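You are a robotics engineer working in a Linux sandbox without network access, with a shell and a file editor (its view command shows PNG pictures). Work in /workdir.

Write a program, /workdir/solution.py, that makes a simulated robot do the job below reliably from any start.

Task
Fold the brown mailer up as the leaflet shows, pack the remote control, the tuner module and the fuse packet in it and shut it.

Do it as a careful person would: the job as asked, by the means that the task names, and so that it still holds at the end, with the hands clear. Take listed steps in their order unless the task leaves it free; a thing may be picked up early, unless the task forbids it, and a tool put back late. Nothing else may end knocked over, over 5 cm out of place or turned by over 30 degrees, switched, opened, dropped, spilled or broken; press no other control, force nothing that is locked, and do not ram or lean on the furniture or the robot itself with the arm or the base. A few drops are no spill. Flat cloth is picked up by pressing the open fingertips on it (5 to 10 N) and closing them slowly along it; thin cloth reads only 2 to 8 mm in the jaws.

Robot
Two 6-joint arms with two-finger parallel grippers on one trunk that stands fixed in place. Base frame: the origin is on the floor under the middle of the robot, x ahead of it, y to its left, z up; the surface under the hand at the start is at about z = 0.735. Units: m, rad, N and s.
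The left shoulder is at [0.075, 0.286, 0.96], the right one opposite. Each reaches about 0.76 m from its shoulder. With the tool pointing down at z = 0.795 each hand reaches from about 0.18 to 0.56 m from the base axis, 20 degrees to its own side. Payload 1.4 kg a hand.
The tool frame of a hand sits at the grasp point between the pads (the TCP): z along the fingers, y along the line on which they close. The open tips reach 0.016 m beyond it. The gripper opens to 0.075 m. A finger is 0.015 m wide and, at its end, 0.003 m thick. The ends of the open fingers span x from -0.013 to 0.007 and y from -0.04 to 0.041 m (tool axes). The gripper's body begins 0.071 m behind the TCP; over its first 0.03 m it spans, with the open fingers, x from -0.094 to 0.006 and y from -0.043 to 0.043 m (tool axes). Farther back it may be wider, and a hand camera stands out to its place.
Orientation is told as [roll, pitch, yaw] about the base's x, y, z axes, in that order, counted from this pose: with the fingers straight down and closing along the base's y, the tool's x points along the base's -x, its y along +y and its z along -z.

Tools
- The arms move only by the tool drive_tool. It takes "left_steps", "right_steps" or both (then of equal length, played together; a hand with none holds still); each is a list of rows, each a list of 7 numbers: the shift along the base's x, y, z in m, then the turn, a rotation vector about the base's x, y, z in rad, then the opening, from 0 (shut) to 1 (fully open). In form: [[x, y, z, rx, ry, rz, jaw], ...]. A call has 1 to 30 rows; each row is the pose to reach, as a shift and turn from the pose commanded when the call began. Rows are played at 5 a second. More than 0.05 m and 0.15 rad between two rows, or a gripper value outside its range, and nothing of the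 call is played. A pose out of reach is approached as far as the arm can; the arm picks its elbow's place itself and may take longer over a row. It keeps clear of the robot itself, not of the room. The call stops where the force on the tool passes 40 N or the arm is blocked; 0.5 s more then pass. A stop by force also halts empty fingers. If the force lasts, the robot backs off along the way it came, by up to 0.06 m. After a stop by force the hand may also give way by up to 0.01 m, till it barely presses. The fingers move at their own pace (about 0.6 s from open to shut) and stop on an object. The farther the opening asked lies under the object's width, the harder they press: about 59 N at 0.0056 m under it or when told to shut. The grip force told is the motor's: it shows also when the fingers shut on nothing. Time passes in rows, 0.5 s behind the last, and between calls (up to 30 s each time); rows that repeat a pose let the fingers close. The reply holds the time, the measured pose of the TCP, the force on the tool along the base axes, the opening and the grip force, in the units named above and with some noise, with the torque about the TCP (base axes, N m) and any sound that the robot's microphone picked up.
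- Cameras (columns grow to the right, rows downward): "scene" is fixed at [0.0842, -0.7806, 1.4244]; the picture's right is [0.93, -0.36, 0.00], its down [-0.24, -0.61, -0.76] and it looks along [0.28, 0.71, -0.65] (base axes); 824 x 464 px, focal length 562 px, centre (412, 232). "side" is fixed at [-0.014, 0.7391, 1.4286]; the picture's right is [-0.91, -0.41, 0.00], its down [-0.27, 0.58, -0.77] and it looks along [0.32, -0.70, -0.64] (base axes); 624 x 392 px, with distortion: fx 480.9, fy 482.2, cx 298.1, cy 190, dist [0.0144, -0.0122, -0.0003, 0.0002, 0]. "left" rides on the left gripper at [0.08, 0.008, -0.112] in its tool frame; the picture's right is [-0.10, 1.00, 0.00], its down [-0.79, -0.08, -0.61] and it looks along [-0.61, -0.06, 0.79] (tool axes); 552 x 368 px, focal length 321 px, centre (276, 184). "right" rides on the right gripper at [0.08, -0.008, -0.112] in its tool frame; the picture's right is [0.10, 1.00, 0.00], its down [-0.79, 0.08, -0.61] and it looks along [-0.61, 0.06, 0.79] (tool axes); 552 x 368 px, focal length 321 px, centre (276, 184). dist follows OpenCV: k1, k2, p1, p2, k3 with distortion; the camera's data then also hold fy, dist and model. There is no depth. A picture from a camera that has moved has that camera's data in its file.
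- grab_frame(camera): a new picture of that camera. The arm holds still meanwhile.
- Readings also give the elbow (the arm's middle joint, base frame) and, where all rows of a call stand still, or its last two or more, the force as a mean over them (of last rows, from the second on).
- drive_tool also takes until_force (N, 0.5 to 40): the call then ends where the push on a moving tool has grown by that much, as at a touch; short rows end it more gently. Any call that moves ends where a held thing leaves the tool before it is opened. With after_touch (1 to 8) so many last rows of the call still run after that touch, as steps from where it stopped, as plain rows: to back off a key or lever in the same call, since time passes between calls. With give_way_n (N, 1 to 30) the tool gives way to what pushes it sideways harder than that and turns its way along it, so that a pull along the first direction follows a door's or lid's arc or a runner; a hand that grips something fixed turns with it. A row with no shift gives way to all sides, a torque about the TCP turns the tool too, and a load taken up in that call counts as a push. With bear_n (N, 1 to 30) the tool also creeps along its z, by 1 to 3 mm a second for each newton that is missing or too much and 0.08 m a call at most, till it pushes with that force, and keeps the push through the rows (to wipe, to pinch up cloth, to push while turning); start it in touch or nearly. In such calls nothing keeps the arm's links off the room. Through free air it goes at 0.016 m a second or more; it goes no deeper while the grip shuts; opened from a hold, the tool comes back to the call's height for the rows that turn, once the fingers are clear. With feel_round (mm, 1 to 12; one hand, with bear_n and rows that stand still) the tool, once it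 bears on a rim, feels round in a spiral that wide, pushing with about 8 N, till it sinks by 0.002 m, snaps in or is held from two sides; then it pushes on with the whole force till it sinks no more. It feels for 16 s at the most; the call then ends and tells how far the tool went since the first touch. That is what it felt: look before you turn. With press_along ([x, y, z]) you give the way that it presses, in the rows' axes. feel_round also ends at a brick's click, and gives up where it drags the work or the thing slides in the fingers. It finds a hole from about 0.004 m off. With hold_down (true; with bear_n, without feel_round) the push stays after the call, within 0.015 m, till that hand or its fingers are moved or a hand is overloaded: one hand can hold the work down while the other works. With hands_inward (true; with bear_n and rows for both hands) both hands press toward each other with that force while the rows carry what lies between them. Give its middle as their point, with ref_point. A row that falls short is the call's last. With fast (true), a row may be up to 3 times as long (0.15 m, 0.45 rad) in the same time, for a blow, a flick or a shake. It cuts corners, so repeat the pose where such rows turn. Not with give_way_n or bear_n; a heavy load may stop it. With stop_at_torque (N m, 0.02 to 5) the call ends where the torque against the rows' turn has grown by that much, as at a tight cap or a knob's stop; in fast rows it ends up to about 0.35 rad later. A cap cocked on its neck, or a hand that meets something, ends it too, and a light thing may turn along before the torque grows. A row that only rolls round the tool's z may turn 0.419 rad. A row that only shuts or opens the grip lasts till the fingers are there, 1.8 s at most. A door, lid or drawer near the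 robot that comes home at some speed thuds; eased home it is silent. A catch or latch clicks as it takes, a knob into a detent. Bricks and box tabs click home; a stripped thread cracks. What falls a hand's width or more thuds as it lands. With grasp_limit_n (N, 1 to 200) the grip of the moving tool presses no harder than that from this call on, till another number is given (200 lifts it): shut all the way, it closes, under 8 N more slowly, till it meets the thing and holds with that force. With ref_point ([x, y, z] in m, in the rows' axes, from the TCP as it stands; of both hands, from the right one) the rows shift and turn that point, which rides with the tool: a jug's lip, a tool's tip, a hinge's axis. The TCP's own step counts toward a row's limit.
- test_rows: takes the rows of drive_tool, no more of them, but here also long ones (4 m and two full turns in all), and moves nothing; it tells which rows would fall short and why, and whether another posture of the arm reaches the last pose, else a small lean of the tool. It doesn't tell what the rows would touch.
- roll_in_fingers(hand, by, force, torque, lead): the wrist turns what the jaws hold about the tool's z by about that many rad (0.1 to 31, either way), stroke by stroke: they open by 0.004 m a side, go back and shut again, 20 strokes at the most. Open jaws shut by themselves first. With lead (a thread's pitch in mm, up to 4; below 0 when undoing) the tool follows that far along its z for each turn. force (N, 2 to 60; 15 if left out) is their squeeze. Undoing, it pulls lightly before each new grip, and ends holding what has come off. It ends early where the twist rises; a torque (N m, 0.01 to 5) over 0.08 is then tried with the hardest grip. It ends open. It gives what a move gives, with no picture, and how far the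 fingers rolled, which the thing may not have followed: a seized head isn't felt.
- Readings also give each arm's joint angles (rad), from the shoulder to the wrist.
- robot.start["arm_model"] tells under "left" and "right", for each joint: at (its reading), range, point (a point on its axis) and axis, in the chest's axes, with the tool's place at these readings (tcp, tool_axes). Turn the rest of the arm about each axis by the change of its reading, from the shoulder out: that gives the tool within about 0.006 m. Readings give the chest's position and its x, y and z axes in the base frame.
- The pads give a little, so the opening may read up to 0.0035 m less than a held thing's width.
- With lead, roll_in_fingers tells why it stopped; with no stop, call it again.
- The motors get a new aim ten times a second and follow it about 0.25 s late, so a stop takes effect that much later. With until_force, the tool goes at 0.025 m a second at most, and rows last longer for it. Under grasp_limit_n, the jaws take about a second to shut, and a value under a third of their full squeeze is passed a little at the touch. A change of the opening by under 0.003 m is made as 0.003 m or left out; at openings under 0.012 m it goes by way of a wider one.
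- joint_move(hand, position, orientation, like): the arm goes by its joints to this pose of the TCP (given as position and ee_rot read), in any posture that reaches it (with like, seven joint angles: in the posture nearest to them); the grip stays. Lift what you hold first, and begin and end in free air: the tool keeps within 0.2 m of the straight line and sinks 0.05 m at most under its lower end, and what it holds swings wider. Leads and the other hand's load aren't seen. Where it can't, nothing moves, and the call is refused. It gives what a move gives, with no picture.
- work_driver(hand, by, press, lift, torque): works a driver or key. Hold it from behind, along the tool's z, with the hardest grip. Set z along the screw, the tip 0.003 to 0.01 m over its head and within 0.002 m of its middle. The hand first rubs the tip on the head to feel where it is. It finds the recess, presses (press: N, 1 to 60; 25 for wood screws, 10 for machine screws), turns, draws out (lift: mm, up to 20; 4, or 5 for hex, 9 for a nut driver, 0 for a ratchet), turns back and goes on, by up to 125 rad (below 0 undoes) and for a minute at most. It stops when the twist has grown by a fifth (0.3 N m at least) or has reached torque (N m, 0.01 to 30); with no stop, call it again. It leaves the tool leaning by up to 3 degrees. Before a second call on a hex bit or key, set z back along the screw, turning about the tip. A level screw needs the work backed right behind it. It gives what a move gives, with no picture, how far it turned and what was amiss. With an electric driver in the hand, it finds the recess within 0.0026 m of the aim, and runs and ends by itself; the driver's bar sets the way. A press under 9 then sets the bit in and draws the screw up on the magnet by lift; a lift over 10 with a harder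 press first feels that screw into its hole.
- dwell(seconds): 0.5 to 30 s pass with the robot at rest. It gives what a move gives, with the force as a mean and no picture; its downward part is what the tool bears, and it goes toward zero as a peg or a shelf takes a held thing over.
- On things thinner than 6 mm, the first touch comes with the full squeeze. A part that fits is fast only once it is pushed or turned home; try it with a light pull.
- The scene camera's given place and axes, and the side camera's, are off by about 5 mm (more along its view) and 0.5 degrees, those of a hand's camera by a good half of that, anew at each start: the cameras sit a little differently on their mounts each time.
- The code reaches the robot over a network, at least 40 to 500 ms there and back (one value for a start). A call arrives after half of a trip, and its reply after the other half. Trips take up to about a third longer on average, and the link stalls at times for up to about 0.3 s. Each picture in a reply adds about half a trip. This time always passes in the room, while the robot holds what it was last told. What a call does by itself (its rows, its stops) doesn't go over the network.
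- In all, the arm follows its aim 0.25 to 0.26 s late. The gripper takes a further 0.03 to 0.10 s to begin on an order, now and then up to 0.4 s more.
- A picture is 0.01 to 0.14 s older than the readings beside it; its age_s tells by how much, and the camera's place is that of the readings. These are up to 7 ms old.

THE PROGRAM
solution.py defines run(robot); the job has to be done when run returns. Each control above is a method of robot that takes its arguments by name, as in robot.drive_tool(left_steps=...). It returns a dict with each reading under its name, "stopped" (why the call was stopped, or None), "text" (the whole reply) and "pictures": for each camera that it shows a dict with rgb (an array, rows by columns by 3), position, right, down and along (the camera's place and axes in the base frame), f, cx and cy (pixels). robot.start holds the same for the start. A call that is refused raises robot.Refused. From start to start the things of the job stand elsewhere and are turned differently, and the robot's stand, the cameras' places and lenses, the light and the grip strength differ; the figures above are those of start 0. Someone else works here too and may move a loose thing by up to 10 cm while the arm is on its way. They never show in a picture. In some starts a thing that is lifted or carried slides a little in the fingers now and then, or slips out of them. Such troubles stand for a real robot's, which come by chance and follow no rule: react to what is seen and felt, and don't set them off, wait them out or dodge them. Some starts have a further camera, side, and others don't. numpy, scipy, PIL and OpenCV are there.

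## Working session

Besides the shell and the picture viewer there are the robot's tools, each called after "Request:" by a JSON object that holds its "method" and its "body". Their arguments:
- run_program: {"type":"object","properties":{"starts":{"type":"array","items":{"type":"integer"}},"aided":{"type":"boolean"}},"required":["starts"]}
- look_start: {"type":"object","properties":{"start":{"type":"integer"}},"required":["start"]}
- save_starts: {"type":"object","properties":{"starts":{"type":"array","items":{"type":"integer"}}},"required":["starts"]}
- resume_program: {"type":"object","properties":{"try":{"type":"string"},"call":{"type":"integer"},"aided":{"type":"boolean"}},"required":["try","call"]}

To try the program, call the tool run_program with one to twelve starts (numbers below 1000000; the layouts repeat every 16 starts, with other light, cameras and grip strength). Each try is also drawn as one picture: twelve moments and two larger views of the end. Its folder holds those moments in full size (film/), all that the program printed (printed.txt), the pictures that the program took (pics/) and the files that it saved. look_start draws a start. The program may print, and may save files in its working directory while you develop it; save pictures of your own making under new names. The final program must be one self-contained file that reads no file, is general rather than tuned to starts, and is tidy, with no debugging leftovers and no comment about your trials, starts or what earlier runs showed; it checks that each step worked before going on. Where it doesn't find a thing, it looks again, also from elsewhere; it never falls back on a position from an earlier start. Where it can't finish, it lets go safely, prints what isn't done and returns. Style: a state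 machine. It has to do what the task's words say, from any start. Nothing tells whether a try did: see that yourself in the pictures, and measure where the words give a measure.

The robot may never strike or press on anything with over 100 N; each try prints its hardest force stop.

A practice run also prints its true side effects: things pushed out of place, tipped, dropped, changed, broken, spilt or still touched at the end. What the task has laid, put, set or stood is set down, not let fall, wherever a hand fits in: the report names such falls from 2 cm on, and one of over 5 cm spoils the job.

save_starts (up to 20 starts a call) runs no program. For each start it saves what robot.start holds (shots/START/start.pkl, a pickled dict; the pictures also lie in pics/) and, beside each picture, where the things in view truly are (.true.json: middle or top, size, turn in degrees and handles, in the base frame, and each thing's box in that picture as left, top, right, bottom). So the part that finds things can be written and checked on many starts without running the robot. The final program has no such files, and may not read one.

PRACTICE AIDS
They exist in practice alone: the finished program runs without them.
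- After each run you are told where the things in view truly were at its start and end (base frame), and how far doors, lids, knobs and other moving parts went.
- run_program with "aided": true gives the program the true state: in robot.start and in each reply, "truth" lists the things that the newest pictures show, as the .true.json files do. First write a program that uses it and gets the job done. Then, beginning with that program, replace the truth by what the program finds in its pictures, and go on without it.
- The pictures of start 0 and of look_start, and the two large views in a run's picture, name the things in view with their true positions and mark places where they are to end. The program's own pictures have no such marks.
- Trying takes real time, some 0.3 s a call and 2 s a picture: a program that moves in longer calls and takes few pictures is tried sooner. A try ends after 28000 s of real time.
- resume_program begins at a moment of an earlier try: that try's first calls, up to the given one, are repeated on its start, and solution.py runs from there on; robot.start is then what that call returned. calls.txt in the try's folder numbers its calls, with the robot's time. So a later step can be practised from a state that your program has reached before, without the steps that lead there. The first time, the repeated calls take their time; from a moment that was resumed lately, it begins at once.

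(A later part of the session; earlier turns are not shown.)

```bash
cd /workdir/dev; cat ops.py
```

```text
# ---------------------------------------------------------------- the hands' work
X, Y, Z = np.eye(3)
OTHER = {"left": "right", "right": "left"}
PRESS_X = 0.41
LID_X = 0.4
HAND_PARTS = np.array([(0.092, 0, -0.143), (-0.085, 0.03, -0.1), (-0.085, -0.03, -0.1), (0, 0.045, -0.08), (0, -0.045, -0.08)])
PALM_EDGE = np.array([0.007, 0, -0.079])


def across(out=0.0, pitch=0.0):
    """Left tool axes, closing along y, camera toward the robot; the hand leans outward and toward the robot."""
    return rx(-np.radians(out)) @ ry(-np.radians(pitch)) @ DOWN


def along(out=0.0, pitch=0.0):
    """Left tool axes, closing along x, camera outward; the hand leans outward and toward the robot."""
    return ry(-np.radians(pitch)) @ rx(-np.radians(out)) @ rz(-np.pi / 2) @ DOWN


def at(x, y, z):
    return np.array([x, y, z]) / 1000


def sole(R):
    """How far the lowest corner of the shut fingertips lies under their middle."""
    return -min((R @ at(x, y, 1))[2] for x in (-6, 7) for y in (-3, 3)) * Z


def landing(p, force):
    """Waypoints that set the fingertips down gently at p and then press."""
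    return [Way(p + 0.016 * Z), Way(p + 0.006 * Z, speed=0.05), Way(p, speed=0.016), Way(force=-3 * Z, rows=2),
            Way(force=-force * Z, rows=1 + force // 12)]


class Work:
    """The single pieces of handwork; lengths given to at() are in mm and angles in degrees."""

    def __init__(self, rig):
        self.rig, self.go = rig, rig.go
        self.angles = dict.fromkeys(NAMES[1:], 0.0)
        self.fast = set()
        self.held = None

    def park(self, hands, rise=60, aside=0.0):
        """Draws the hands back to where their cameras overlook the mailer."""
        rig, ways = self.rig, {}
        if "back" in self.fast:
            rest = Way(at(-55, 235, 185) + aside, rz(0.25) @ along(38, 6), 0.075, speed=0.25, swing=True)
        else:
            rest = Way(at(-60, 205, 185) + aside, rz(0.42) @ along(22), 0.075, speed=0.25, swing=True)
        for hand in listed(hands):
            p, R = rig.at(hand, True)
            ways[hand] = [Way(rows=2), Way(p + unit(Z - R[:, 2]) * rise / 1000 * (not rig.arms[hand].parked)), rest]
        rig.move(ways)
        for hand in ways:
            arm = rig.arms[hand]
            if arm.unsure or np.abs(arm.q - arm.command).max() > 0.065:
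                rig.resync(hand)
            arm.parked = True

    def hold(self, hand, x, y, out=33, force=22):
        """Presses the mailer on the board with both fingertips."""
        R = along(out)
        p = at(x, y, 3) + sole(R)
        self.go(hand, Way(p + 0.07 * Z, R, 0.07, speed=0.25, swing=True), *landing(p, force))

    def pry(self, hand, hinge, inward, length, R, push=6.0, start=0.0, top=55, moment=0.04):
        """Lifts a flat panel by pushing on its edge, so that it keeps a slope that a finger gets under."""
        start, top = np.radians([start, top])
        depth = np.clip(length * np.sin(start), 0, 0.022)

        def edge(angle):
            return hinge + length * (Z * np.sin(angle) - inward * np.cos(angle)) - 0.002 * inward - depth * Z + sole(R)

        def load(angle):
            lift = moment / length * min(1, (angle - start) / (0.25 + start))
            return inward * (push * np.cos(angle) + lift * np.sin(angle)) + Z * (lift * np.cos(angle) - push * np.sin(angle))

        first = edge(start) - 0.01 * inward
        over = first + 0.016 * inward + 0.055 * Z
        self.go(hand, Way(over, R, 0, speed=0.25, swing=True), *landing(first, 3),
                Way(edge(start), force=3.5 * inward - 3 * Z, speed=0.04),
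                Way(force=5 * inward - 2 * Z, rows=2), Way(force=push * inward - 2 * Z, rows=push // 4), Way(force=load(start)),
                *[Way(edge(a), force=load(a), speed=0.05) for a in np.linspace(start, top, 6)[1:]],
                Way(edge(top) - 0.02 * inward), Way(first + 0.026 * Z), Way(over))
        self.park(hand, 25)

    def front_wall(self, hand):
        """Pries the stiff front wall off the board, pushing nearly in line with the hand that holds the mailer."""
        for pitch, push in ((-8, 12), (-13, 13), (-5, 14), (-17, 12), (-10, 16), (-13, 10), (-8, 14)):
            angle = self.angles["front"]
            if angle > 21:
                return
            if angle < 2.2:
                self.pry(hand, at(-56.5, 24, 0), X, 0.0705, along(21, pitch), push, 0, 35, 0.22)
            else:
                self.pry(hand, at(-56.5, 24, 0), X, 0.0705, along(21, -5), 7, angle, 64, 0.22)
            self.see({"front": angle + 8})
        raise Trouble("the front wall does not come off the board")

    def overfold_front(self, hand):
        start = self.angles["front"]

        def push(angle, R, share=1.0):
            turn = ry(np.radians(angle))
            if angle < 90:
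                p, force = on("front", at(-127, 60, 1.5), {"front": angle}) - at(3, 0, 22), (3, 0, 3.1)
            else:
                p, force = on("front", at(-108, 60, -3), {"front": angle}), (1, 0, 5)
            return Way(p + sole(R), R, force=turn @ force * share, speed=0.08)

        R = along(16, -4)
        first = push(start, R).p
        self.go(hand, Way(first + at(-10, 0, 25), R, 0, speed=0.25, swing=True), Way(first - 0.008 * X, speed=0.06),
                Way(first, force=3 * X, speed=0.04, rows=2),
                *[push(a, R) for a in np.linspace(start, 88, 6)[1:]], *[push(a, along(25, 5)) for a in (105, 122, 138)],
                Way(force=6 * (X - Z), rows=15), *[push(a, along(25, 5), 0) for a in (125, 100)],
                Way(at(-85, 60, 60)))
        self.park(hand)
        self.see({"front": 73}, 18)

    def front_ear(self, hand):
        """Leads a front ear round with one finger, then pinches it flat on its wall so that it stays square to it."""
        def pin(angle, gap, pitch, push=3.0):
            R, turn = along(30, pitch), rz(-np.radians(angle))
            p = at(-56.5, 95, 18 + angle / 15) + turn @ at(-2 - 5 * np.sin(np.radians(angle)), 32, 0)
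            return Way(p - R[:, 1] * gap / 2000, R, gap / 1000, push * turn[:, 0], speed=0.06, rows=2)

        start = min(self.angles[hand + " front ear"], 50)
        first = pin(start, 36, 16, 0).p + rz(-np.radians(start)) @ at(-18, 6, 0)
        self.go(hand, Way(first + at(0, -4, 35), along(26, 12), 0.036, speed=0.25, swing=True), Way(first, along(30, 16), speed=0.08),
                pin(start, 36, 16, 0), *[pin(a, 36 + a / 5, 16 - a / 6) for a in np.linspace(start, 100, 5)[1:]],
                pin(118, 56, 0), pin(134, 52, 0), pin(148, 38, 0, 2), pin(162, 22, 0, 1), pin(174, 8, 0, 0), Way(rows=4),
                pin(140, 44, 0, 0), pin(105, 56, 0, 0), Way(at(-52, 115, 26)))
        self.park(hand)
        self.see({hand + " front ear": 90}, 30)

    def back_ear(self, hand):
        """Pries a back ear up and lays it flat on its wall, so that it stays nearly square to it."""
        name = hand + " back ear"
        pitch = next((p for p in range(0, 40, 5) if self.rig.reaches(hand, Way(at(105, 110, 0), across(-18, p)))), 40)
        for push in (6, 6, 8, 7):
            if self.angles[name] > 17:
                break
            self.pry(hand, at(86, 95, 0), -Y, 0.051, across(-18, pitch), push, max(self.angles[name], 0), 64)
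            self.see({name: 18})
        R, start = across(38, pitch), self.angles[name]
        if start < 12:
            raise Trouble("a back ear does not come off the board")

        def under(angle, push=0.0, off=0.0):
            if angle < 50:
                p = on("left back ear", at(86, 146, 0), {"left back ear": angle}) + 0.009 * R[:, 2] + 0.002 * R[:, 1]
            else:
                p = on("left back ear", at(86, 135, -3), {"left back ear": angle})
            normal = rx(np.radians(max(angle, 45))) @ Z
            return Way(p - off * normal, R, force=push * normal, speed=0.05 if angle < 70 else 0.09)

        first = under(start).p
        self.go(hand, Way(first + at(0, 26, 35), R, 0, speed=0.25, swing=True), Way(first + at(0, 18, 0), speed=0.06),
                under(start), *[under(a, 2) for a in np.linspace(start + 8, 75, 4)],
                *[under(a, 1) for a in (100, 125, 150, 172)], Way(force=-3 * Z, rows=5),
                *[under(a, 0, 0.003) for a in (150, 120, 90, 65)], Way(at(80, 150, 80)))
        self.park(hand, 0)
        self.see({name: 88}, 25)

    def pry_side(self, hand):
        """Bends an inner wall up far enough for the jaws to take it."""
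        for push in (6, 7, 8, 6):
            if self.bend(hand) > 22:
                return
            self.pry(hand, at(0, 174, 0), -Y, 0.07, across(-18), push, max(self.bend(hand), 0), 76, 0.07)
            self.see({hand + " top": 4, hand + " inner": 20})

    def ear_grip(self, wall, slant, back=0.0, out=20, **more):
        """Waypoint of a hand on a back ear, with the fingers at a slant to the back wall's normal."""
        R = ry(-np.radians(wall)) @ across(out, -slant)
        p = on("left back ear", at(94, 117, 1.5), {"back": wall, "left back ear": 90 - out})
        return Way(p - back * R[:, 2], R, **more)

    def raise_back(self):
        """Raises the back wall by its ears stroke by stroke, and ends pressing the ears down on the base."""
        grip, rig = self.ear_grip, self.rig

        def widest(wall, back):
            return next((s for s in range(42, -30, -2)
                         if all(rig.reaches(hand, grip(wall, s), grip(wall, s, back, 12)) for hand in HANDS)), -30)

        def stroke(start, top, slant):
            return [grip(a, slant, force=-np.interp(a, (65, 87), (2, 5)) * Z, torque=-0.15 * Y, rows=2)
                    for a in np.linspace(start, top, 6)[1:]]

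        wall = self.angles["back"]
        slant = widest(wall, 0.04)
        self.go(HANDS, grip(wall, slant - 8, 0.055, 12, gap=0.04, speed=0.25, swing=True), grip(wall, slant, 0.02, 12),
                grip(wall, slant, speed=0.06), Way(gap=0, rows=4))
        for _ in range(5):
            self.check_card(HANDS)
            if slant >= 36 and abs(rig.pose[0] - PRESS_X) < 0.008:
                break
            top = min(slant + 54, 80)
            self.go(HANDS, *stroke(wall, top, slant), *[grip(a, slant) for a in np.linspace(top, 0.55 * top, 3)[1:]])
            wall = 0.55 * top
            lifted = Way(grip(wall, slant).p + 0.006 * Z, speed=0.06)
            self.go(HANDS, lifted)
            rig.pose = np.array([PRESS_X, rig.pose[1], 0])
            self.go(HANDS, lifted, grip(wall, slant))
            slant = widest(wall, 0)
            for hand in HANDS:
                self.go(hand, Way(gap=0.02, rows=2), grip(wall, slant), Way(gap=0, rows=4))
        self.go(HANDS, *stroke(wall, 87, slant), grip(89, slant, 0, 2, force=-12 * Z, torque=-0.1 * Y, rows=4))
        self.angles.update({"back": 88, "left back ear": 87, "right back ear": 87})
        self.check_card(HANDS)
        self.see()

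    def roll_side(self, hand):
        """Pushes the outer wall upright and backs it with one finger while the other rolls the inner wall down."""
        def corner(outer, top, inner, pitch=34, back=0.0, push=(0, 0)):
            angles = {"left outer": outer, "left top": top, "left inner": inner}
            upper = on("left inner", at(14, 227, -1), angles)
            span = on("left outer", at(14, 123, 0), angles) - upper
            gap, R = min(0.07, np.linalg.norm(span)), across(min(56, np.degrees(np.arctan2(-span[2], span[1]))), pitch)
            return Way(upper + R[:, 1] * gap / 2 + back * Y, R, gap, (0, -push[0], -push[1]), speed=0.06 + 2 * back, rows=2)

        outer, top, inner = (self.angles[f"{hand} {name}"] for name in ("outer", "top", "inner"))
        self.go(hand, corner(outer, top, inner, 15, 0.05), corner(outer, top, inner, 20, 0.015),
                corner(outer + 8, 8, inner + 7, 25, push=(1, 0)), corner(65, 10, 34, push=(1, 0)), corner(89, 10, 36, push=(2, 1)),
                corner(89, 12, 62, push=(2, 3)), corner(89, 15, 85, push=(2, 3)), corner(89, 17, 105, push=(2, 3)),
                corner(89, 22, 120, push=(2, 3)), corner(89, 40, 120, push=(2, 3)), self.astride(2, 14, z=26))

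    def slide(self, shift):
        """Pushes the flat blank along x by the edges of both side flaps."""
        way, R = np.sign(shift) * X, along(8, -14 * np.sign(shift))
        start = at(0, 205, 0) - 0.064 * way + sole(R)
        end = start + (0.0095 + abs(shift)) * way
        self.go(HANDS, Way(start + 0.04 * Z, R, 0, speed=0.25, swing=True), *landing(start, 2.5),
                Way(force=2.5 * (way - Z)), Way(end, force=2.5 * (way - Z), speed=0.05),
                Way(force=2.5 * (way - Z), rows=2), Way(end - 0.01 * way + 0.004 * Z), Way(end - 0.01 * way + 0.04 * Z))
        self.rig.pose = self.rig.pose + shift * X
        self.park(HANDS)
        self.see()

    def pinch_front(self, hand):
        """Holds the front wall upright and the mailer down."""
        def grip(wall, rise=0.0, **more):
            return Way(on("front", at(-90, 42, 1.5), {"front": wall}) + rise * Z, along(35, 90 - wall), **more)

        wall = self.angles["front"]
        self.go(hand, grip(wall - 8, 0.06, gap=0.05, speed=0.25, swing=True), grip(wall), Way(gap=0, rows=4),
                grip(86, rows=2), Way(force=-14 * Z, rows=2))
        self.check_card(hand)

    def lift_side(self, hand):
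        """Creases an outer wall by carrying its inner wall up and part of the way back."""
        def grip(outer, bend, back=0.0, **more):
            R = across(90 - outer - bend, 22)
            p = on("left inner", at(-14, 220, 1.5), {"left outer": outer, "left top": 5, "left inner": bend - 5})
            return Way(p - back * R[:, 2], R, **more)

        outer = self.angles[hand + " outer"]
        bend = max(36 - outer, self.angles[hand + " top"] + self.angles[hand + " inner"])
        self.go(hand, grip(outer, bend + 8, 0.05, gap=0.04, speed=0.25, swing=True), grip(outer, bend, 0.034),
                grip(outer, bend, speed=0.08), Way(gap=0, rows=4))
        self.check_card(hand)
        self.go(hand, *[grip(a, b, force=rx(np.radians(a)) @ (0, 0, 2)) for a, b in np.linspace((outer, bend), (82, 8), 7)[1:]],
                Way(rows=2), grip(60, 18), grip(36, 24), Way(gap=0.04, rows=2), grip(36, 24, 0.055), Way(at(-30, 240, 135)))
        self.see({hand + " outer": 37, hand + " top": 3, hand + " inner": 19}, 8, [hand])

    def astride(self, force, gap, rows=3, z=15):
        """Waypoint of a hand astride a side wall, with its palm bearing on the wall's top."""
        R = across(0, 34)
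        return Way(at(14, 98.5 - gap / 2, z), R, gap / 1000, (0, -1, -force),
                   np.cross(R @ PALM_EDGE, -force * Z) * (z < 20), rows=rows)

    def let_go(self, hands, gap=0.03):
        self.go(hands, Way(gap=gap, rows=2))
        self.park(hands)

    def lock_side(self, hand):
        """Works the top crease, then sweeps the tabs over their slots under load and presses till they click."""
        press, self.rig.heard = self.astride, ""
        for attempt, force in enumerate((29, 31, 33, 31, 33, 35)):
            if attempt % 2 == 0:
                self.go(hand, press(15, 14, 4), press(15, 34, 2), press(force, 34), press(force, 25), press(force, 34),
                        press(3, 34), press(3, 14))
            self.go(hand, press(force - 4, 14, 6), press(force - 4, 14, 2), press(force - 4, 7, 4), press(force - 4, 16),
                    press(force + 1, 16, 2), press(force + 1, 16), press(10, 16))
            if "click" in self.rig.heard:
                return
        raise Trouble("the tabs do not click home")

    def choose_grasp(self, hand, spot, yaw):
        """The most upright grasp across a lying thing's width, and the axes with which it then goes into the tray."""
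        rig = self.rig
        origin, B = place(rig.pose)
        margin = 0.02 * unit([spot[0] - 0.06, spot[1] - 0.3 * SIDE[hand], 0])
        options = [(abs(lean - 5) + 2.5 * abs(tilt) - 4 * np.cos(yaw + turn), lean, tilt, turn)
                   for lean in range(-20, 41, 5) for tilt in range(-25, 26, 5) for turn in (0, np.pi)]
        for _, lean, tilt, turn in sorted(options):
            R = rz(yaw + turn) @ across(tilt, lean)
            parts = spot + HAND_PARTS @ R.T
            near = np.abs((parts - origin) @ B)
            if (parts[:, 0].min() > 0.19 and not np.any((near[:, 0] < 0.095) & (near[:, 1] < 0.185))
                    and all(rig.arms[hand].solve(spot + shift, R, 0.1) is not None for shift in (0, margin, margin + 0.05 * Z))
                    and rig.reaches(hand, Way(at(-6, 0, 100), along(lean, 12)), margin=0)):
                return (*rig.own(hand, spot, R), along(lean, 12))
        raise Trouble("a thing lies out of reach")

    def edge_grip(self, panel, point, slant, angles, back=0.0, **more):
        """Waypoint of a hand whose jaws take the lid's flap or wing between them, from above and outside."""
        angles = {"back": 90, **angles}
        slant = np.radians(slant)
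        R = folded(angles)[panel][0] @ rz(slant) @ tool(-X, Y)
        return Way(on(panel, point, angles) - back * R[:, 2], R, **more)

    def crease_flap(self, hand):
        def grip(flap, back=0.0, **more):
            return self.edge_grip("flap", at(270, 35, 1.5), 50, {"flap": flap}, back, **more)

        load = {"force": (1, 0, -5), "torque": -0.24 * Y}
        self.go(hand, Way(at(20, 200, 260), speed=0.25), grip(0, 0.08, gap=0.06, speed=0.25, swing=True), grip(0), Way(gap=0, rows=4))
        self.check_card(hand)
        self.go(hand, *[grip(a, **load) for a in np.linspace(0, 74, 8)], Way(rows=3, **load),
                *[grip(a, force=-3 * Z) for a in (60, 48, 36)], Way(gap=0.03, rows=2), grip(36, 0.07),
                Way(at(-40, 190, 240), speed=0.25))
        self.park(hand, 0)
        self.see({"flap": 34})

    def crease_wings(self):
        def grip(wing, back=0.0, **more):
            return self.edge_grip("left wing", at(184, 122, 1.5), 70, {"left wing": wing}, back, **more)

        self.go(HANDS, grip(0, 0.06, gap=0.06, speed=0.25, swing=True), grip(0), Way(gap=0, rows=4), Way(force=-3 * Z))
        self.check_card(HANDS)
        for hand in HANDS:
            self.go(hand, *[grip(a, force=-3 * Z, torque=0.14 * Z) for a in np.linspace(0, 110, 9)[1:]],
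                    Way(force=-3 * Z, torque=0.14 * Z, rows=2), *[grip(a, force=-3 * Z) for a in (95, 80, 65, 52)])
        self.go(HANDS, Way(gap=0.024, rows=2), grip(52, 0.05))
        self.park(HANDS, 0)
        self.see({"left wing": 51, "right wing": 51})

    def flatten_wings(self, hands):
        def pin(wing, off=0.0):
            tip = on("left wing", at(180, 130, -off), {"back": 90, "left wing": wing})
            gap, R = min(0.07, 0.062 - tip[0] + 0.012 * (wing < 110)), along(np.interp(wing, (60, 150), (58, 72)))
            return Way(tip + X * gap / 2, R, gap, speed=0.08)

        start = min(self.angles[hand + " wing"] for hand in hands)
        self.go(hands, Way(at(38, 170, 145), along(55), 0.03, speed=0.2, swing=True), pin(start, 14),
                *[pin(a) for a in (*np.linspace(start, 105, 5), 120, 135, 150, 165)], Way(rows=15))
        self.go(hands, *[pin(a, 4) for a in (140, 115, 90)], Way(at(30, 150, 145)))
        self.park(hands, 0)
        self.see({hand + " wing": 91 for hand in hands})

    def tuck(self, hand):
        """Takes the lid's end between the fingertips, so that one bends the flap in while the other leads the lid down."""
        def corner(lid, flap, pitch, force, spare=0.0, spot=283):
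            angles, R = {"back": 90, "lid": lid, "flap": flap}, along(32, pitch)
            tip, crease = on("flap", at(spot, 20, 0), angles), on("lid", at(237, 20, 0), angles)
            normal = folded(angles)["lid"][0][:, 2]
            gap = (tip - crease) @ normal / -(R[:, 1] @ normal) + spare
            return Way(tip + R[:, 1] * gap / 2 + sole(along(32)), R, gap, force * (0.3 * (pitch == 0) * X - Z), speed=0.06)

        def press(lid, force, off=0.0):
            R = along(32)
            p = on("lid", at(208, 20, -off), {"back": 90, "lid": lid})
            return Way(p - 0.03 * X + sole(R), R, 0.06, -force * Z, speed=0.06)

        lid, flap = self.angles["lid"], self.angles["flap"]
        first = corner(lid, flap, 0, 0, 0.016, 288)
        bending = [(lid + 2, a) for a in np.linspace(flap, 108, 7)[1:]]
        self.go(hand, Way(first.p + at(8, 115, 8), first.R, first.gap, speed=0.25, swing=True), Way(first.p + at(14, 0, 5)),
                *[corner(b, a, 0, min(5, (a - flap) / 8), 0.014, 288) for b, a in bending],
                corner(lid + 4, 116, 0, 5, 0.006, 285), corner(lid + 7, 119, 0, 5), corner(lid + 7, 119, 0, 5))
        self.see({"lid": lid + 10, "flap": 120}, 6)
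        p, R = self.rig.at(hand)
        reach = p - R[:, 1] * self.rig.arms[hand].gap_read / 2 - sole(R) - on("lid", at(237, 20, 0), self.angles)
        if np.degrees(np.arctan2(-reach[0], reach[2])) - self.angles["lid"] < 113 or np.hypot(reach[0], reach[2]) < 0.035:
            self.go(hand, *[corner(b, a, 0, 0, 0.02, 288) for b, a in bending[::-1]], Way(first.p + at(8, 115, 8)))
            self.angles.update({"lid": lid + 3, "flap": 58})
            raise Trouble("the flap did not bend far enough")
        self.go(hand, *[corner(a, 119, 0.6 * a, 3.5, -0.002) for a in np.linspace(lid + 18, 46, 4)],
                *[corner(a, 119, 0.6 * a, 2.5, -0.003) for a in (54, 60, 64)])
        self.go(hand, press(69, 3), press(80, 5), press(91, 8), Way(force=-10 * Z, rows=10), press(90, 0), press(90, 0, 50))
        self.park(hand)
        self.see({"lid": 90, "flap": 90}, 20)

    def centre(self):
        """Carries the tray by its side walls to where both hands reach its lid."""
        def grip(z, gap, **more):
            return Way(at(0, 94.5, z), across(4, 30), gap, **more)

        self.go(HANDS, grip(110, 0.045, speed=0.25, swing=True), grip(48, 0.045), Way(gap=0.0085, rows=1), Way(rows=3), grip(52, None))
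        self.rig.pose = np.array([LID_X, np.clip(self.rig.pose[1], -0.02, 0.02), 0.0])
        self.go(HANDS, grip(52, None, speed=0.06), grip(47, None), Way(gap=0.04, rows=3), grip(100, None))
        self.park(HANDS)
        self.see()

    def press_lid(self, hand):
        R = along(25, 3)
        p = at(-32, 10, 73) + sole(R)
        self.go(hand, Way(p + 0.07 * Z, R, 0, speed=0.25, swing=True), Way(p + 0.03 * Z), Way(p, force=-6 * Z, speed=0.05),
                Way(force=-18 * Z, rows=4), Way(force=-18 * Z, rows=5), Way(rows=2), Way(p + 0.04 * Z))
        self.park(hand)
        self.see()

    def span(self, hand):
        """Keeps both long walls upright: the palm drags the front ear down, then the fingertips pinch the back ear."""
        R = across(0, 45)

        def palm(wall, push=(0, 0, 0), rise=0.0, pinch=0.0, **more):
            p = on("left front ear", at(-124, 110, 1.5), {"front": wall, "left front ear": 90}) + rise * Z
            return Way(p - R @ PALM_EDGE, R, force=push - pinch * Z, torque=np.cross(R @ PALM_EDGE, push), **more)

        wall = self.angles["front"] - 2
        self.go(hand, Way(gap=0.044, rows=2), palm(wall, rise=0.018, speed=0.08), palm(wall, rise=0.005, gap=0.034, rows=2),
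                palm(wall, (1, 0, -4), rows=2), palm(wall, (4, 0, -6)), palm(90, (4, 0, -7), rows=5), palm(90, (3, 0, -10), rows=3),
                palm(90, (3, 0, -9), gap=0, rows=4), palm(90, (2, 0, -8), pinch=12, rows=3))
        self.check_card(hand)

    def figures(self):
        x, y, yaw = self.rig.pose
        return np.array([1000 * x, 1000 * y, np.degrees(yaw), *self.angles.values()])

    def see(self, bent=(), spread=10, hands=()):
        """Measures the mailer's place and creases; those in bent are expected at new angles."""
        self.angles.update(bent)
        for moved, others in ((5, 3), (36, 3), (12, 15)):
            loose = [0.3 if name in self.fast else 2 if "top" in name else max(spread * (name in bent), others)
                     for name in self.angles]
            fit = Fit(self.rig.views(hands), self.figures(), np.array([moved, moved, moved / 3, *loose]))
            if fit.quality > 0.55:
                x, y, yaw = fit.figures[:3]
                self.rig.pose = np.array([x / 1000, y / 1000, np.radians(yaw)])
                self.angles = dict(zip(self.angles, fit.figures[3:]))
                return
            parked = [hand for hand in HANDS if self.rig.arms[hand].parked]
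            if parked:
                self.park(parked, 0, at(moved, 10, 25))
        raise Trouble("the mailer is not to be made out")

    def bend(self, hand):
        return self.angles[hand + " top"] + self.angles[hand + " inner"]

    def check_card(self, hands):
        if not all(0.001 < self.rig.arms[hand].gap_read < 0.008 for hand in listed(hands)):
            raise Trouble("the jaws have missed the card")

    def locate(self, views, name, centre, reach, floor=BOARD_Z):
        """Where a thing lies on a floor of this height and its yaw, or None."""
        top, shape = floor + THINGS[name][2], Shape(self.figures())
        for view in views:
            shape.cover(view, top)
        found = find_thing(views, name, np.append(centre[:2], top), reach)
        return found and (np.append(found[0][:2], floor + 0.002), found[1])

    def search(self, name):
        """Looks for a thing on the board, with the hands' cameras from one place after another."""
        for lookout in (None, at(-50, 390, 205), at(40, 320, 190), at(-40, 520, 190), at(-120, 330, 205)):
            if lookout is not None:
                self.go(HANDS, Way(lookout, along(-12, 14), 0.075, speed=0.25, swing=True))
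            found = self.locate(self.rig.views(HANDS), name, self.rig.pose, 0.68)
            if found and np.linalg.norm(found[0][:2] - self.rig.pose[:2]) > 0.075:
                return found
        return None

    def pick(self, name):
        """Takes a thing up from the board after a close look. Gives the hand and its axes for the tray, or None."""
        rig, width, found = self.rig, THINGS[name][0], self.search(name)
        if not found:
            return None
        hand = "left" if found[0][1] > rig.pose[1] else "right"
        self.park(OTHER[hand], 0)
        self.go(hand, Way(at(-30, 290, 150), speed=0.25))
        for _ in range(3):
            spot = found[0]
            p, R, _ = self.choose_grasp(hand, *found)
            self.go(hand, Way(p + 0.06 * Z + 0.03 * R[:, 0] * (R[0, 0] < 0.5), R, 0.075, speed=0.25, swing=True))
            found = self.locate([rig.look(hand)], name, spot, 0.13) or self.locate(rig.views([hand]), name, spot, 0.15)
            if not found:
                raise Trouble(f"the {name} is no longer where it was seen")
            if np.linalg.norm(found[0] - spot) < 0.02:
                break
        p, R, over_tray = self.choose_grasp(hand, *found)
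        p = p + sole(R) + abs(R[2, 1]) * width / 2 * Z
        self.go(hand, Way(p + 0.04 * Z, R, swing=True), Way(p + 0.015 * Z), Way(p, speed=0.04),
                Way(gap=width - 0.007, rows=3), Way(rows=2), Way(p + 0.02 * Z, speed=0.06))
        self.held = (hand, name, Way(p, R))
        self.check_held()
        return hand, over_tray

    def check_held(self):
        hand, name, _ = self.held
        if abs(self.rig.arms[hand].gap_read - THINGS[name][0]) > 0.0045:
            raise Trouble(f"the {name} is not squarely in the jaws")

    def lay(self, hand, name, level, R):
        """Sets the held thing down in the middle of the tray."""
        rest = at(8, 0, 9 + 16 * level) + sole(R)
        self.go(hand, Way(rest + 0.012 * Z), Way(rest, speed=0.025), Way(rows=2))
        self.held = None
        self.go(hand, Way(gap=THINGS[name][0] + 0.009), Way(rows=2), Way(at(-6, 0, 100)), Way(at(-30, 150, 120), speed=0.25))
        self.park(hand, 0)
        self.see()

    def carry_in(self, hand, R):
        self.go(hand, Way(self.rig.at(hand, True)[0] + 0.025 * Z), Way(at(-30, 280, 110), R, speed=0.15, swing=True))
        self.check_held()
        self.go(hand, Way(at(-6, 0, 100), speed=0.15))
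        self.check_held()
```

```bash
cd /workdir/dev; cat job.py; cat arm.py
```

```text
# ---------------------------------------------------------------- the state machine
class Job(Work):
    """Each state skips what is done already, checks its own work and names the state that follows."""

    def __init__(self, rig):
        super().__init__(rig)
        self.near, self.far = HANDS
        self.packed = []

    def measure(self):
        if not self.rig.calibrate():
            raise Trouble("the flat mailer was not seen clearly")
        self.park(HANDS, 0)
        self.see()
        return "place_blank"

    def place_blank(self):
        x, y, _ = self.rig.pose
        self.near, self.far = HANDS if y > 0 else HANDS[::-1]
        shift = min(0.035, np.clip(x, 0.355, 0.39) - x)
        if abs(shift) > 0.008:
            self.slide(shift)
        return "crease_sides"

    def crease_sides(self):
        for hand, x in ((self.near, 40), (self.far, 58)):
            ear = hand + " back ear"
            if self.angles[ear] < 70 or self.bend(hand) < 18:
                self.hold(OTHER[hand], x, 50)
                self.see()
                if self.angles[ear] < 70:
                    self.back_ear(hand)
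                self.pry_side(hand)
                self.park(OTHER[hand])
            if self.angles[ear] < 70 or self.bend(hand) < 18:
                raise Trouble(f"the {hand} side is not creased")
        return "front_up"

    def front_up(self):
        if self.angles["front"] < 63:
            self.hold(self.near, 58, 29, 38, 25)
            self.see()
            self.front_wall(self.far)
            self.overfold_front(self.far)
            self.park(self.near)
        if self.angles["front"] < 63:
            raise Trouble("the front wall does not stay up")
        return "front_ears_in"

    def front_ears_in(self):
        for hand in (self.near, self.far):
            if self.angles[hand + " front ear"] < 76:
                self.see({"front": 74}, 6)
                self.pinch_front(OTHER[hand])
                self.see({"front": 86}, 6)
                self.front_ear(hand)
                self.let_go(OTHER[hand], 0.04)
            if self.angles[hand + " front ear"] < 76:
                raise Trouble(f"the {hand} front ear does not stay in")
        return "first_side"

    def first_side(self):
        self.see({"front": 74}, 6)
        self.raise_back()
        self.span(self.far)
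        self.let_go(self.near)
        self.see({"front": 88, "back": 88, self.near + " back ear": 80}, 6)
        if min(self.angles["front"], self.angles["back"]) < 80:
            raise Trouble("the long walls are not held upright")
        self.close_side(self.near)
        return "second_side"

    def second_side(self):
        if self.rig.arms[self.near].parked:
            self.go(self.near, Way(at(0, 97, 95), across(4, 34), 0.04, speed=0.25, swing=True), Way(at(14, 94, 28)),
                    self.astride(3, 16), self.astride(10, 16))
        else:
            self.let_go(self.far)
        self.see({self.far + " front ear": 85, self.far + " back ear": 80})
        self.close_side(self.far)
        self.fast |= {"front", "back"}
        self.angles.update({"front": 90, "back": 90})
        return "release"

    def close_side(self, hand):
        self.lift_side(hand)
        self.roll_side(hand)
        self.lock_side(hand)
        locked = [f"{hand} {part}" for part in ("front ear", "back ear", "outer", "top", "inner")]
        self.angles.update(dict.fromkeys(locked, 90.0))
        self.fast.update(locked)

    def release(self):
        if not self.rig.arms[self.near].parked:
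            self.go(HANDS, Way(at(14, 94, 22), gap=0.04, rows=3), Way(at(0, 97, 95), across(4, 34)))
        self.park(HANDS)
        self.see()
        if np.hypot(self.rig.pose[0] - LID_X, self.rig.pose[1] / 2) > 0.018 or abs(self.rig.pose[2]) > 0.1:
            self.centre()
        return "pack"

    def pack(self):
        for level, name in enumerate(THINGS):
            if name in self.packed:
                continue
            grasp = self.pick(name)
            if grasp:
                self.carry_in(*grasp)
                self.lay(grasp[0], name, level, grasp[1])
            else:
                self.park(HANDS, 0)
            self.straighten(name, level)
            self.packed.append(name)
        return "bend_flap"

    def straighten(self, name, level):
        """Checks that a thing lies in the tray, and moves it to the middle if it is in the way of the lid's wings or flap."""
        width, length, _ = THINGS[name]
        for _ in range(3):
            found = self.locate(self.rig.views(), name, self.rig.pose, 0.07, BOARD_Z + CARD + LAYER * level)
            if not found:
                raise Trouble(f"the {name} is not seen in the tray")
            p, R = self.rig.own("left", found[0], rz(found[1] % np.pi - np.pi / 2))
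            if np.all((np.abs(p) + np.abs(R) @ [width / 2, length / 2, 0])[:2] < (0.042, 0.081)):
                return
            p, R = p + sole(along(5, 12)) + 0.004 * Z, R @ along(5, 12)
            self.go("left", Way(at(-30, 150, 120), R, width + 0.022, speed=0.25, swing=True), Way(at(-6, 0, 100)),
                    Way(p + 0.025 * Z), Way(p, speed=0.04), Way(gap=width - 0.007, rows=3), Way(rows=2), Way(p + 0.008 * Z),
                    Way(at(8, 0, 20 + 16 * level), along(5, 12), speed=0.04))
            self.lay("left", name, level, along(5, 12))

    def bend_flap(self):
        if self.angles["flap"] < 22:
            self.crease_flap(self.near)
        if self.angles["flap"] < 22:
            raise Trouble("the flap does not keep its bend")
        return "bend_wings"

    def bend_wings(self):
        if min(self.angles[hand + " wing"] for hand in HANDS) < 35:
            self.crease_wings()
        for least in (35, 84, 84):
            if min(self.angles[hand + " wing"] for hand in HANDS) < 35:
                raise Trouble("a wing does not keep its bend")
            hands = [hand for hand in HANDS if self.angles[hand + " wing"] < 85]
            if hands:
                self.flatten_wings(hands)
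        return "shut"

    def shut(self):
        if self.angles["lid"] < 35:
            self.tuck(self.near)
        for _ in range(2):
            if 72 < self.angles["lid"] < 88.5:
                self.press_lid(self.near)
        if self.angles["lid"] < 86:
            raise Trouble("the lid does not stay shut")
        return "done"

    def clear(self):
        """Sets a held thing down, lets go of the mailer and draws both hands back."""
        if self.held:
            (hand, name, spot), self.held = self.held, None
            if self.rig.arms[hand].gap_read > THINGS[name][0] - 0.0045:
                self.go(hand, Way(self.rig.at(hand)[0] * [1, 1, 0] + 0.1 * Z), Way(spot.p + 0.1 * Z, spot.R, swing=True),
                        Way(spot.p + 0.015 * Z), Way(spot.p + 0.002 * Z, speed=0.03), Way(gap=0.075, rows=3))
        self.rig.move({hand: [Way(rows=3), Way(gap=max(arm.gap, 0.03), rows=3)] for hand, arm in self.rig.arms.items()})
        self.park(HANDS, 90)
        if not self.fast:
            self.angles.update({"front": min(self.angles["front"], 74), "back": min(self.angles["back"], 44)})

    def work(self, state="measure"):
        """Runs the states, each again after a trouble; gives the state that could not be finished, or "done"."""
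        troubles = []
        while state != "done" and troubles.count(state) < TRIES:
            try:
                if troubles[-1:] == [state]:
                    self.clear()
                    if state != "measure":
                        self.see(dict(self.angles), 12)
                state = getattr(self, state)()
            except (Trouble, self.rig.robot.Refused) as trouble:
                print(f"{STATES[state]}: {trouble}")
                troubles.append(state)
        return state


TRIES = 4
STATES = {"measure": "finding the mailer", "place_blank": "bringing it within reach",
          "crease_sides": "creasing the side flaps", "front_up": "raising the front wall",
          "front_ears_in": "turning the front ears in", "first_side": "raising the back wall and locking one side wall",
          "second_side": "locking the other side wall", "release": "setting the tray straight", "pack": "packing the three things",
          "bend_flap": "bending the tuck flap", "bend_wings": "bending the lid's wings", "shut": "shutting the lid"}


def run(robot):
    job = Job(Rig(robot))
    state = job.work()
    if state != "done":
        try:
            job.clear()
        except (Trouble, robot.Refused) as trouble:
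            print("The hands could not be drawn back:", trouble)
        print("Not done:", "; ".join(list(STATES.values())[list(STATES).index(state):]))


# ---------------------------------------------------------------- the arms
STIFFNESS = np.array([80.0, 80.0, 80.0, 10.0, 10.0, 10.0])
PLAY = np.array([0.007, 0.009, 0.009, 0.023, 0.018, 0.018])
PLAY_PER_LOAD = np.array([0, 0.0021, 0.0021, 0, 0, 0])
LAG = np.array([0, 0, 0, 0.42, 0.42, 0.42])
BACKLASH = 0.0022
MOST_ROWS = 30
MIRROR = np.array([1, -1, 1])
TIP = np.array([0.0, 0.0, 0.015])
ERROR_SPREAD = np.array([0.008, 0.012, 0.012, 0.06, 0.04, 0.04, 0.03, 0.03, 0.012] + [0.004] * 3 + [0.005] * 3)


class Trouble(Exception):
    """A step cannot go on as planned."""


def listed(hands):
    return [hands] if hands in HANDS else list(hands)


class Way:
    """A waypoint of the fingertips in the mailer's frame; place, axes and opening carry over where left out."""

    def __init__(self, p=None, R=None, gap=None, force=(0, 0, 0), torque=(0, 0, 0), speed=0.12, swing=False, rows=1):
        self.p, self.R, self.gap, self.load = p, R, gap, np.array([force, torque], float)
        self.speed, self.swing, self.rows = speed, swing, rows

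    def mirrored(self):
        return Way(None if self.p is None else self.p * MIRROR,
                   None if self.R is None else self.R * np.outer(MIRROR, MIRROR),
                   self.gap, self.load[0] * MIRROR, -self.load[1] * MIRROR, self.speed, self.swing, self.rows)


class Arm:
    """One arm: the errors of its readings, and the commands that bring the fingertips where they are wanted."""

    def __init__(self, hand, start):
        self.hand, self.side = hand, SIDE[hand]
        self.errors, self.misfit, self.sights, self.mount_seen = np.zeros(15), 0.0, [], None
        self.parked = self.unsure = False
        self.read(start)
        self.restart(self.q)
        self.gap = self.gap_read
        p, R = fk(hand, self.q)
        view = View(start["pictures"][hand])
        self.mount_p, self.mount_R = R.T @ (view.C - p), R.T @ view.R

    def read(self, reply):
        self.q = joints_from_reading(self.hand, reply[self.hand + "_joint angles"])
        self.gap_read = reply[self.hand + "_finger_gap"]

    def restart(self, q):
        self.command = self.wanted = self.aim = q
        self.heading, self.load = np.zeros(6), np.zeros((2, 3))

    def tcp(self, q, errors=None):
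        errors = self.errors if errors is None else errors
        p, R = fk(self.hand, q + errors[:6])
        return p + errors[6:9], R

    def tip(self, q=None):
        p, R = self.tcp(self.q - BACKLASH * self.heading if q is None else q)
        return p + R @ TIP, R

    def solve(self, p, R, margin=0.03):
        q = ik(self.hand, p - R @ TIP - self.errors[6:9], R)
        if q is None:
            return None
        q = q - self.errors[:6]
        return q if np.all(q > Q_LOW + margin) and np.all(q < Q_HIGH - margin) else None

    def camera(self, q, errors):
        p, R = self.tcp(q, errors)
        return p + R @ (self.mount_p + errors[9:12]), R @ rexp(errors[12:]) @ self.mount_R

    def learn(self, view, info):
        """Refits the errors of the readings with one more measured place of the hand's camera."""
        spread = np.linalg.inv(info) + np.diag(np.repeat([0.0012, 0.004], 3) ** 2)
        self.sights.append((view.q, view.C, view.R, np.linalg.cholesky(np.linalg.inv(spread)).T))
        self.refit()

    def refit(self):
        def misses(errors):
            out = [errors / ERROR_SPREAD]
            if self.mount_seen is not None:
                out.append((self.mount_p + errors[9:12] - self.mount_seen) / 0.0007)
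            for q, C, R, weight in self.sights:
                C_model, R_model = self.camera(q, errors)
                out.append(weight @ np.append(C_model - C, rlog(R_model @ R.T)))
            return np.concatenate(out)

        fit = least_squares(misses, self.errors, x_scale=ERROR_SPREAD, loss="soft_l1", f_scale=2.5, max_nfev=8)
        self.errors, self.misfit = fit.x, fit.cost

    def lead(self, q, load):
        """The command that brings the soft, rubbing joints to q while the fingertips exert a force and a torque."""
        step = q - self.aim
        self.heading = np.clip(self.heading + step / 0.002, -1, 1)
        self.aim, self.load = q, load
        points, axes, p, R = chain(self.hand, q + self.errors[:6])
        push = ((np.cross(p + R @ TIP - points, load[0]) + load[1]) * axes).sum(1)
        play = PLAY + BACKLASH + PLAY_PER_LOAD * np.abs(push - gravity_torque(points, axes, R))
        return np.clip(q + play * self.heading + LAG * step + push / STIFFNESS, Q_LOW + 0.012, Q_HIGH - 0.012)

    def row(self, step):
        (p0, R0), (p, R) = fk(self.hand, self.command), fk(self.hand, step[:6])
        return [*(p - p0).tolist(), *rlog(R @ R0.T).tolist(), float(np.clip(step[6] / 0.075, 0, 1))]


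class Rig:
    """Both arms and the cameras, worked in the frame of the mailer, which is mirrored for the right hand."""

    def __init__(self, robot):
        self.robot = robot
        self.arms = {hand: Arm(hand, robot.start) for hand in HANDS}
        self.pose = np.array([0.4, 0.0, 0.0])
        self.fixed = {name: None for name in robot.start["pictures"] if name not in HANDS}
        self.greys = {}
        self.heard = ""

    def take(self, reply):
        for arm in self.arms.values():
            arm.read(reply)
        self.heard += reply["text"]
        return reply

    def resync(self, hand):
        """Gives the arm a known command again, at the place where it stands."""
        arm = self.arms[hand]
        p, R = fk(hand, np.clip(arm.q, Q_LOW + 0.06, Q_HIGH - 0.06))
        self.take(self.robot.joint_move(hand=hand, position=p.tolist(),
                                        orientation=Rot.from_matrix(R @ DOWN).as_euler("xyz").tolist()))
        arm.restart(ik(hand, p, R))
        arm.unsure = False

    def own(self, hand, p, R):
        """A place and axes of the robot's frame as a hand's waypoints give them."""
        (origin, B), m = place(self.pose), MIRROR ** (hand == "right")
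        return B.T @ (p - origin) * m, B.T @ R * np.outer(m, m)

    def at(self, hand, aimed=False):
        """Place and axes of a hand's fingertips, as read or as last aimed."""
        arm = self.arms[hand]
        return self.own(hand, *arm.tip(arm.aim if aimed else None))

    def reaches(self, hand, *ways, margin=0.06):
        origin, B = place(self.pose)
        ways = [way if hand == "left" else way.mirrored() for way in ways]
        return all(self.arms[hand].solve(B @ way.p + origin, B @ way.R, margin) is not None for way in ways)

    def stretch(self, arm, way, state):
        """The straight piece from state to a waypoint: its rows needed, its sampler and its end."""
        origin, B = place(self.pose)
        q0, load0, gap0 = state
        p0, R0 = arm.tip(q0)
        p1 = p0 if way.p is None else B @ way.p + origin
        R1 = R0 if way.R is None else B @ way.R
        load1, gap1, turn = way.load @ B.T, gap0 if way.gap is None else way.gap, rlog(R1 @ R0.T)

        def joints(u):
            q = arm.solve(p0 + u * (p1 - p0), rexp(u * turn) @ R0, -0.1)
            if q is None:
                raise Trouble(f"the {arm.hand} hand does not reach {np.round(p1, 3)}")
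            return q

        q1 = joints(1)

        def sampler(u):
            return q0 + u * (q1 - q0) if way.swing else joints(u), load0 + u * (load1 - load0), gap0 + u * (gap1 - gap0)

        rows = max(way.rows, 5 * np.linalg.norm(p1 - p0) / way.speed, np.linalg.norm(turn) / 0.135)
        return int(np.ceil(rows)), sampler, (q1, load1, gap1)

    def go(self, hands, *ways):
        """Takes one hand or both through the same waypoints."""
        self.move(dict.fromkeys(listed(hands), ways))

    def move(self, ways):
        """Takes each hand through its own waypoints; the hands pass theirs together."""
        ways = {self.arms[hand]: [way if hand == "left" else way.mirrored() for way in ways[hand]] for hand in ways}
        states, samples, plan = [(arm.aim, arm.load, arm.gap) for arm in ways], [], []
        for together in zip(*ways.values()):
            rows, samplers, states = zip(*map(self.stretch, ways, together, states))
            samples += [[sampler((i + 1) / max(rows)) for sampler in samplers] for i in range(max(rows))]
        for sample in samples + samples[-1:]:
            for arm, (q, load, gap) in zip(ways, sample):
                arm.wanted, arm.gap, arm.parked = arm.lead(q, load), gap, False
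            plan.append([np.append(arm.wanted, arm.gap) for arm in self.arms.values()])
        self.play(np.array(plan), list(ways))

    def play(self, plan, moving):
        """Sends both arms' joint commands and openings. A stop unloads both arms, which then take up their plan gently."""
        arms, stops, single = list(self.arms.values()), 0, 0
        while len(plan):
            rows, last = [], np.array([np.append(arm.command, gap) for arm, gap in zip(arms, plan[0, :, 6])])
            for step in plan:
                n = 1 + int(max(row_size(arm.hand, a[:6], b[:6]) for arm, a, b in zip(arms, last, step)))
                rows += list(np.linspace(last, step, n + 1)[1:])
                last = step
            plan, steps, count = np.array(rows), {}, 1 if single > 0 else MOST_ROWS
            for j, arm in enumerate(arms):
                if arm in moving or not np.allclose(arm.command, arm.wanted):
                    steps[arm.hand + "_steps"] = [arm.row(row) for row in plan[:count, j]]
            reply = self.take(self.robot.drive_tool(**steps))
            why = reply["stopped"]
            for arm, row in zip(arms, plan[:count][-1]):
                arm.command = row[:6]
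                if why or arm.hand + " hand out of reach" in reply["text"]:
                    arm.command, arm.unsure = arm.q, True
            if not why:
                plan, single = plan[count:], single - 1
                continue
            stops += 1 if "left the tool" in why else 3
            if stops >= 8:
                for arm in arms:
                    arm.restart(arm.q)
                raise Trouble(why.split(";")[0])
            plan = plan[min(int(re.search(r"row (\d+)", why + " row 1")[1]), len(plan)) - 1:]
            here = np.array([np.append(arm.q, gap) for arm, gap in zip(arms, plan[0, :, 6])])
            single = 7 if "blocked" in why else 0
            plan = np.concatenate([np.linspace(here, plan[0], max(single, 3) + 1)[1:-1], plan])

    def look(self, camera):
        """A new picture, with its camera where it truly is and the robot's own parts hidden."""
        view = View(self.robot.grab_frame(camera=camera)["pictures"][camera])
        view.grey, view.loose = self.greys.get(camera), (0.0015, 0.006) if camera in HANDS else (0.001, 0.001)
        if camera in HANDS:
            arm = self.arms[camera]
            R = view.R @ arm.mount_R.T
            q = ik(camera, view.C - R @ arm.mount_p, R)
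            arm.q = arm.q if q is None else q
            view.q = arm.q - BACKLASH * arm.heading
            view.C, view.R = arm.camera(view.q, arm.errors)
        elif self.fixed[camera]:
            view.C, view.R = self.fixed[camera]
        for hand, arm in self.arms.items():
            joints, axes, p, R = chain(hand, arm.q + arm.errors[:6])
            joints, p = joints + arm.errors[6:9], p + arm.errors[6:9]
            view.hide_gripper(p, R, arm.gap_read, 3 if hand != camera else 24 if arm.mount_seen is None else 6)
            if hand != camera:
                view.hide_arm(joints, axes, p, R)
        return view

    def calibrate(self):
        """Finds the flat blank and measures the arms and the cameras against it. Tells whether that worked."""
        for hand, arm in self.arms.items():
            arm.sights, arm.mount_seen = [], None
            self.resync(hand)
        self.pose = search_blank(self.look("scene"), (0.4, 0), 0.25, np.radians(np.arange(-24, 25, 3)))
        back = (0.36 - self.pose[0], -self.pose[1], 0)
        seen = {hand: [] for hand in HANDS}
        for p, z, x in (((0.0, 0.14, 0.17), (0.1, -0.15, -1), (-1, 0.7, 0)),
                        ((-0.02, 0.10, 0.11), (0.0, -0.8, -1), (-1, 0, 0)),
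                        ((0.08, 0.11, 0.11), (0.5, -0.5, -1), (-0.4, 1, 0)),
                        ((0.03, 0.15, 0.12), (-0.05, -0.2, -1), (0.3, 1, 0)),
                        ((-0.05, 0.21, 0.18), (0.15, -0.35, -1), (-0.4, 1, 0))):
            self.move({hand: [Way(p + 0.6 * MIRROR ** (hand == "right") * back, tool(z, x), 0.075, speed=0.22, swing=True)]
                       for hand in HANDS})
            for hand, arm in self.arms.items():
                view = self.look(hand)
                seen[hand].append(view)
                if len(arm.sights) < 2:
                    found = search_blank(view, self.pose[:2], 0.08, self.pose[2] + np.radians(np.arange(-9, 10, 3)))
                    (o1, B1), (o0, B0) = place(found), place(self.pose)
                    view.C, view.R = B0 @ B1.T @ (view.C - o1) + o0, B0 @ B1.T @ view.R
                info = fit_camera(view, self.pose, (24, 16, 10, 6, 4, 3, 2, 2))
                if info is not None:
                    arm.learn(view, info)
                    self.greys[hand] = board_tint(view, self.pose)
        for hand, arm in self.arms.items():
            arm.mount_seen = find_tips(seen[hand], arm.mount_p, arm.mount_R)
            arm.refit()
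        for camera in self.fixed:
            view = self.look(camera)
            if fit_camera(view, self.pose, (12, 8, 6, 4, 3, 2, 2), (0.008, 0.012)) is not None:
                self.fixed[camera], self.greys[camera] = (view.C, view.R), board_tint(view, self.pose)
        return all(len(arm.sights) > 2 and arm.mount_seen is not None and arm.misfit < 40 for arm in self.arms.values())

    def views(self, hands=()):
        """Pictures from the fixed cameras, the parked hands and these hands."""
        cameras = [name for name in self.greys if name not in HANDS or name in hands or self.arms[name].parked]
        return [self.look(camera) for camera in cameras]


def row_size(hand, a, b):
    """The step between two commands, as a share of the longest row allowed."""
    (p0, R0), (p1, R1) = fk(hand, a), fk(hand, b)
    return max(np.linalg.norm(p1 - p0) / 0.048, np.linalg.norm(rlog(R1 @ R0.T)) / 0.146)
```

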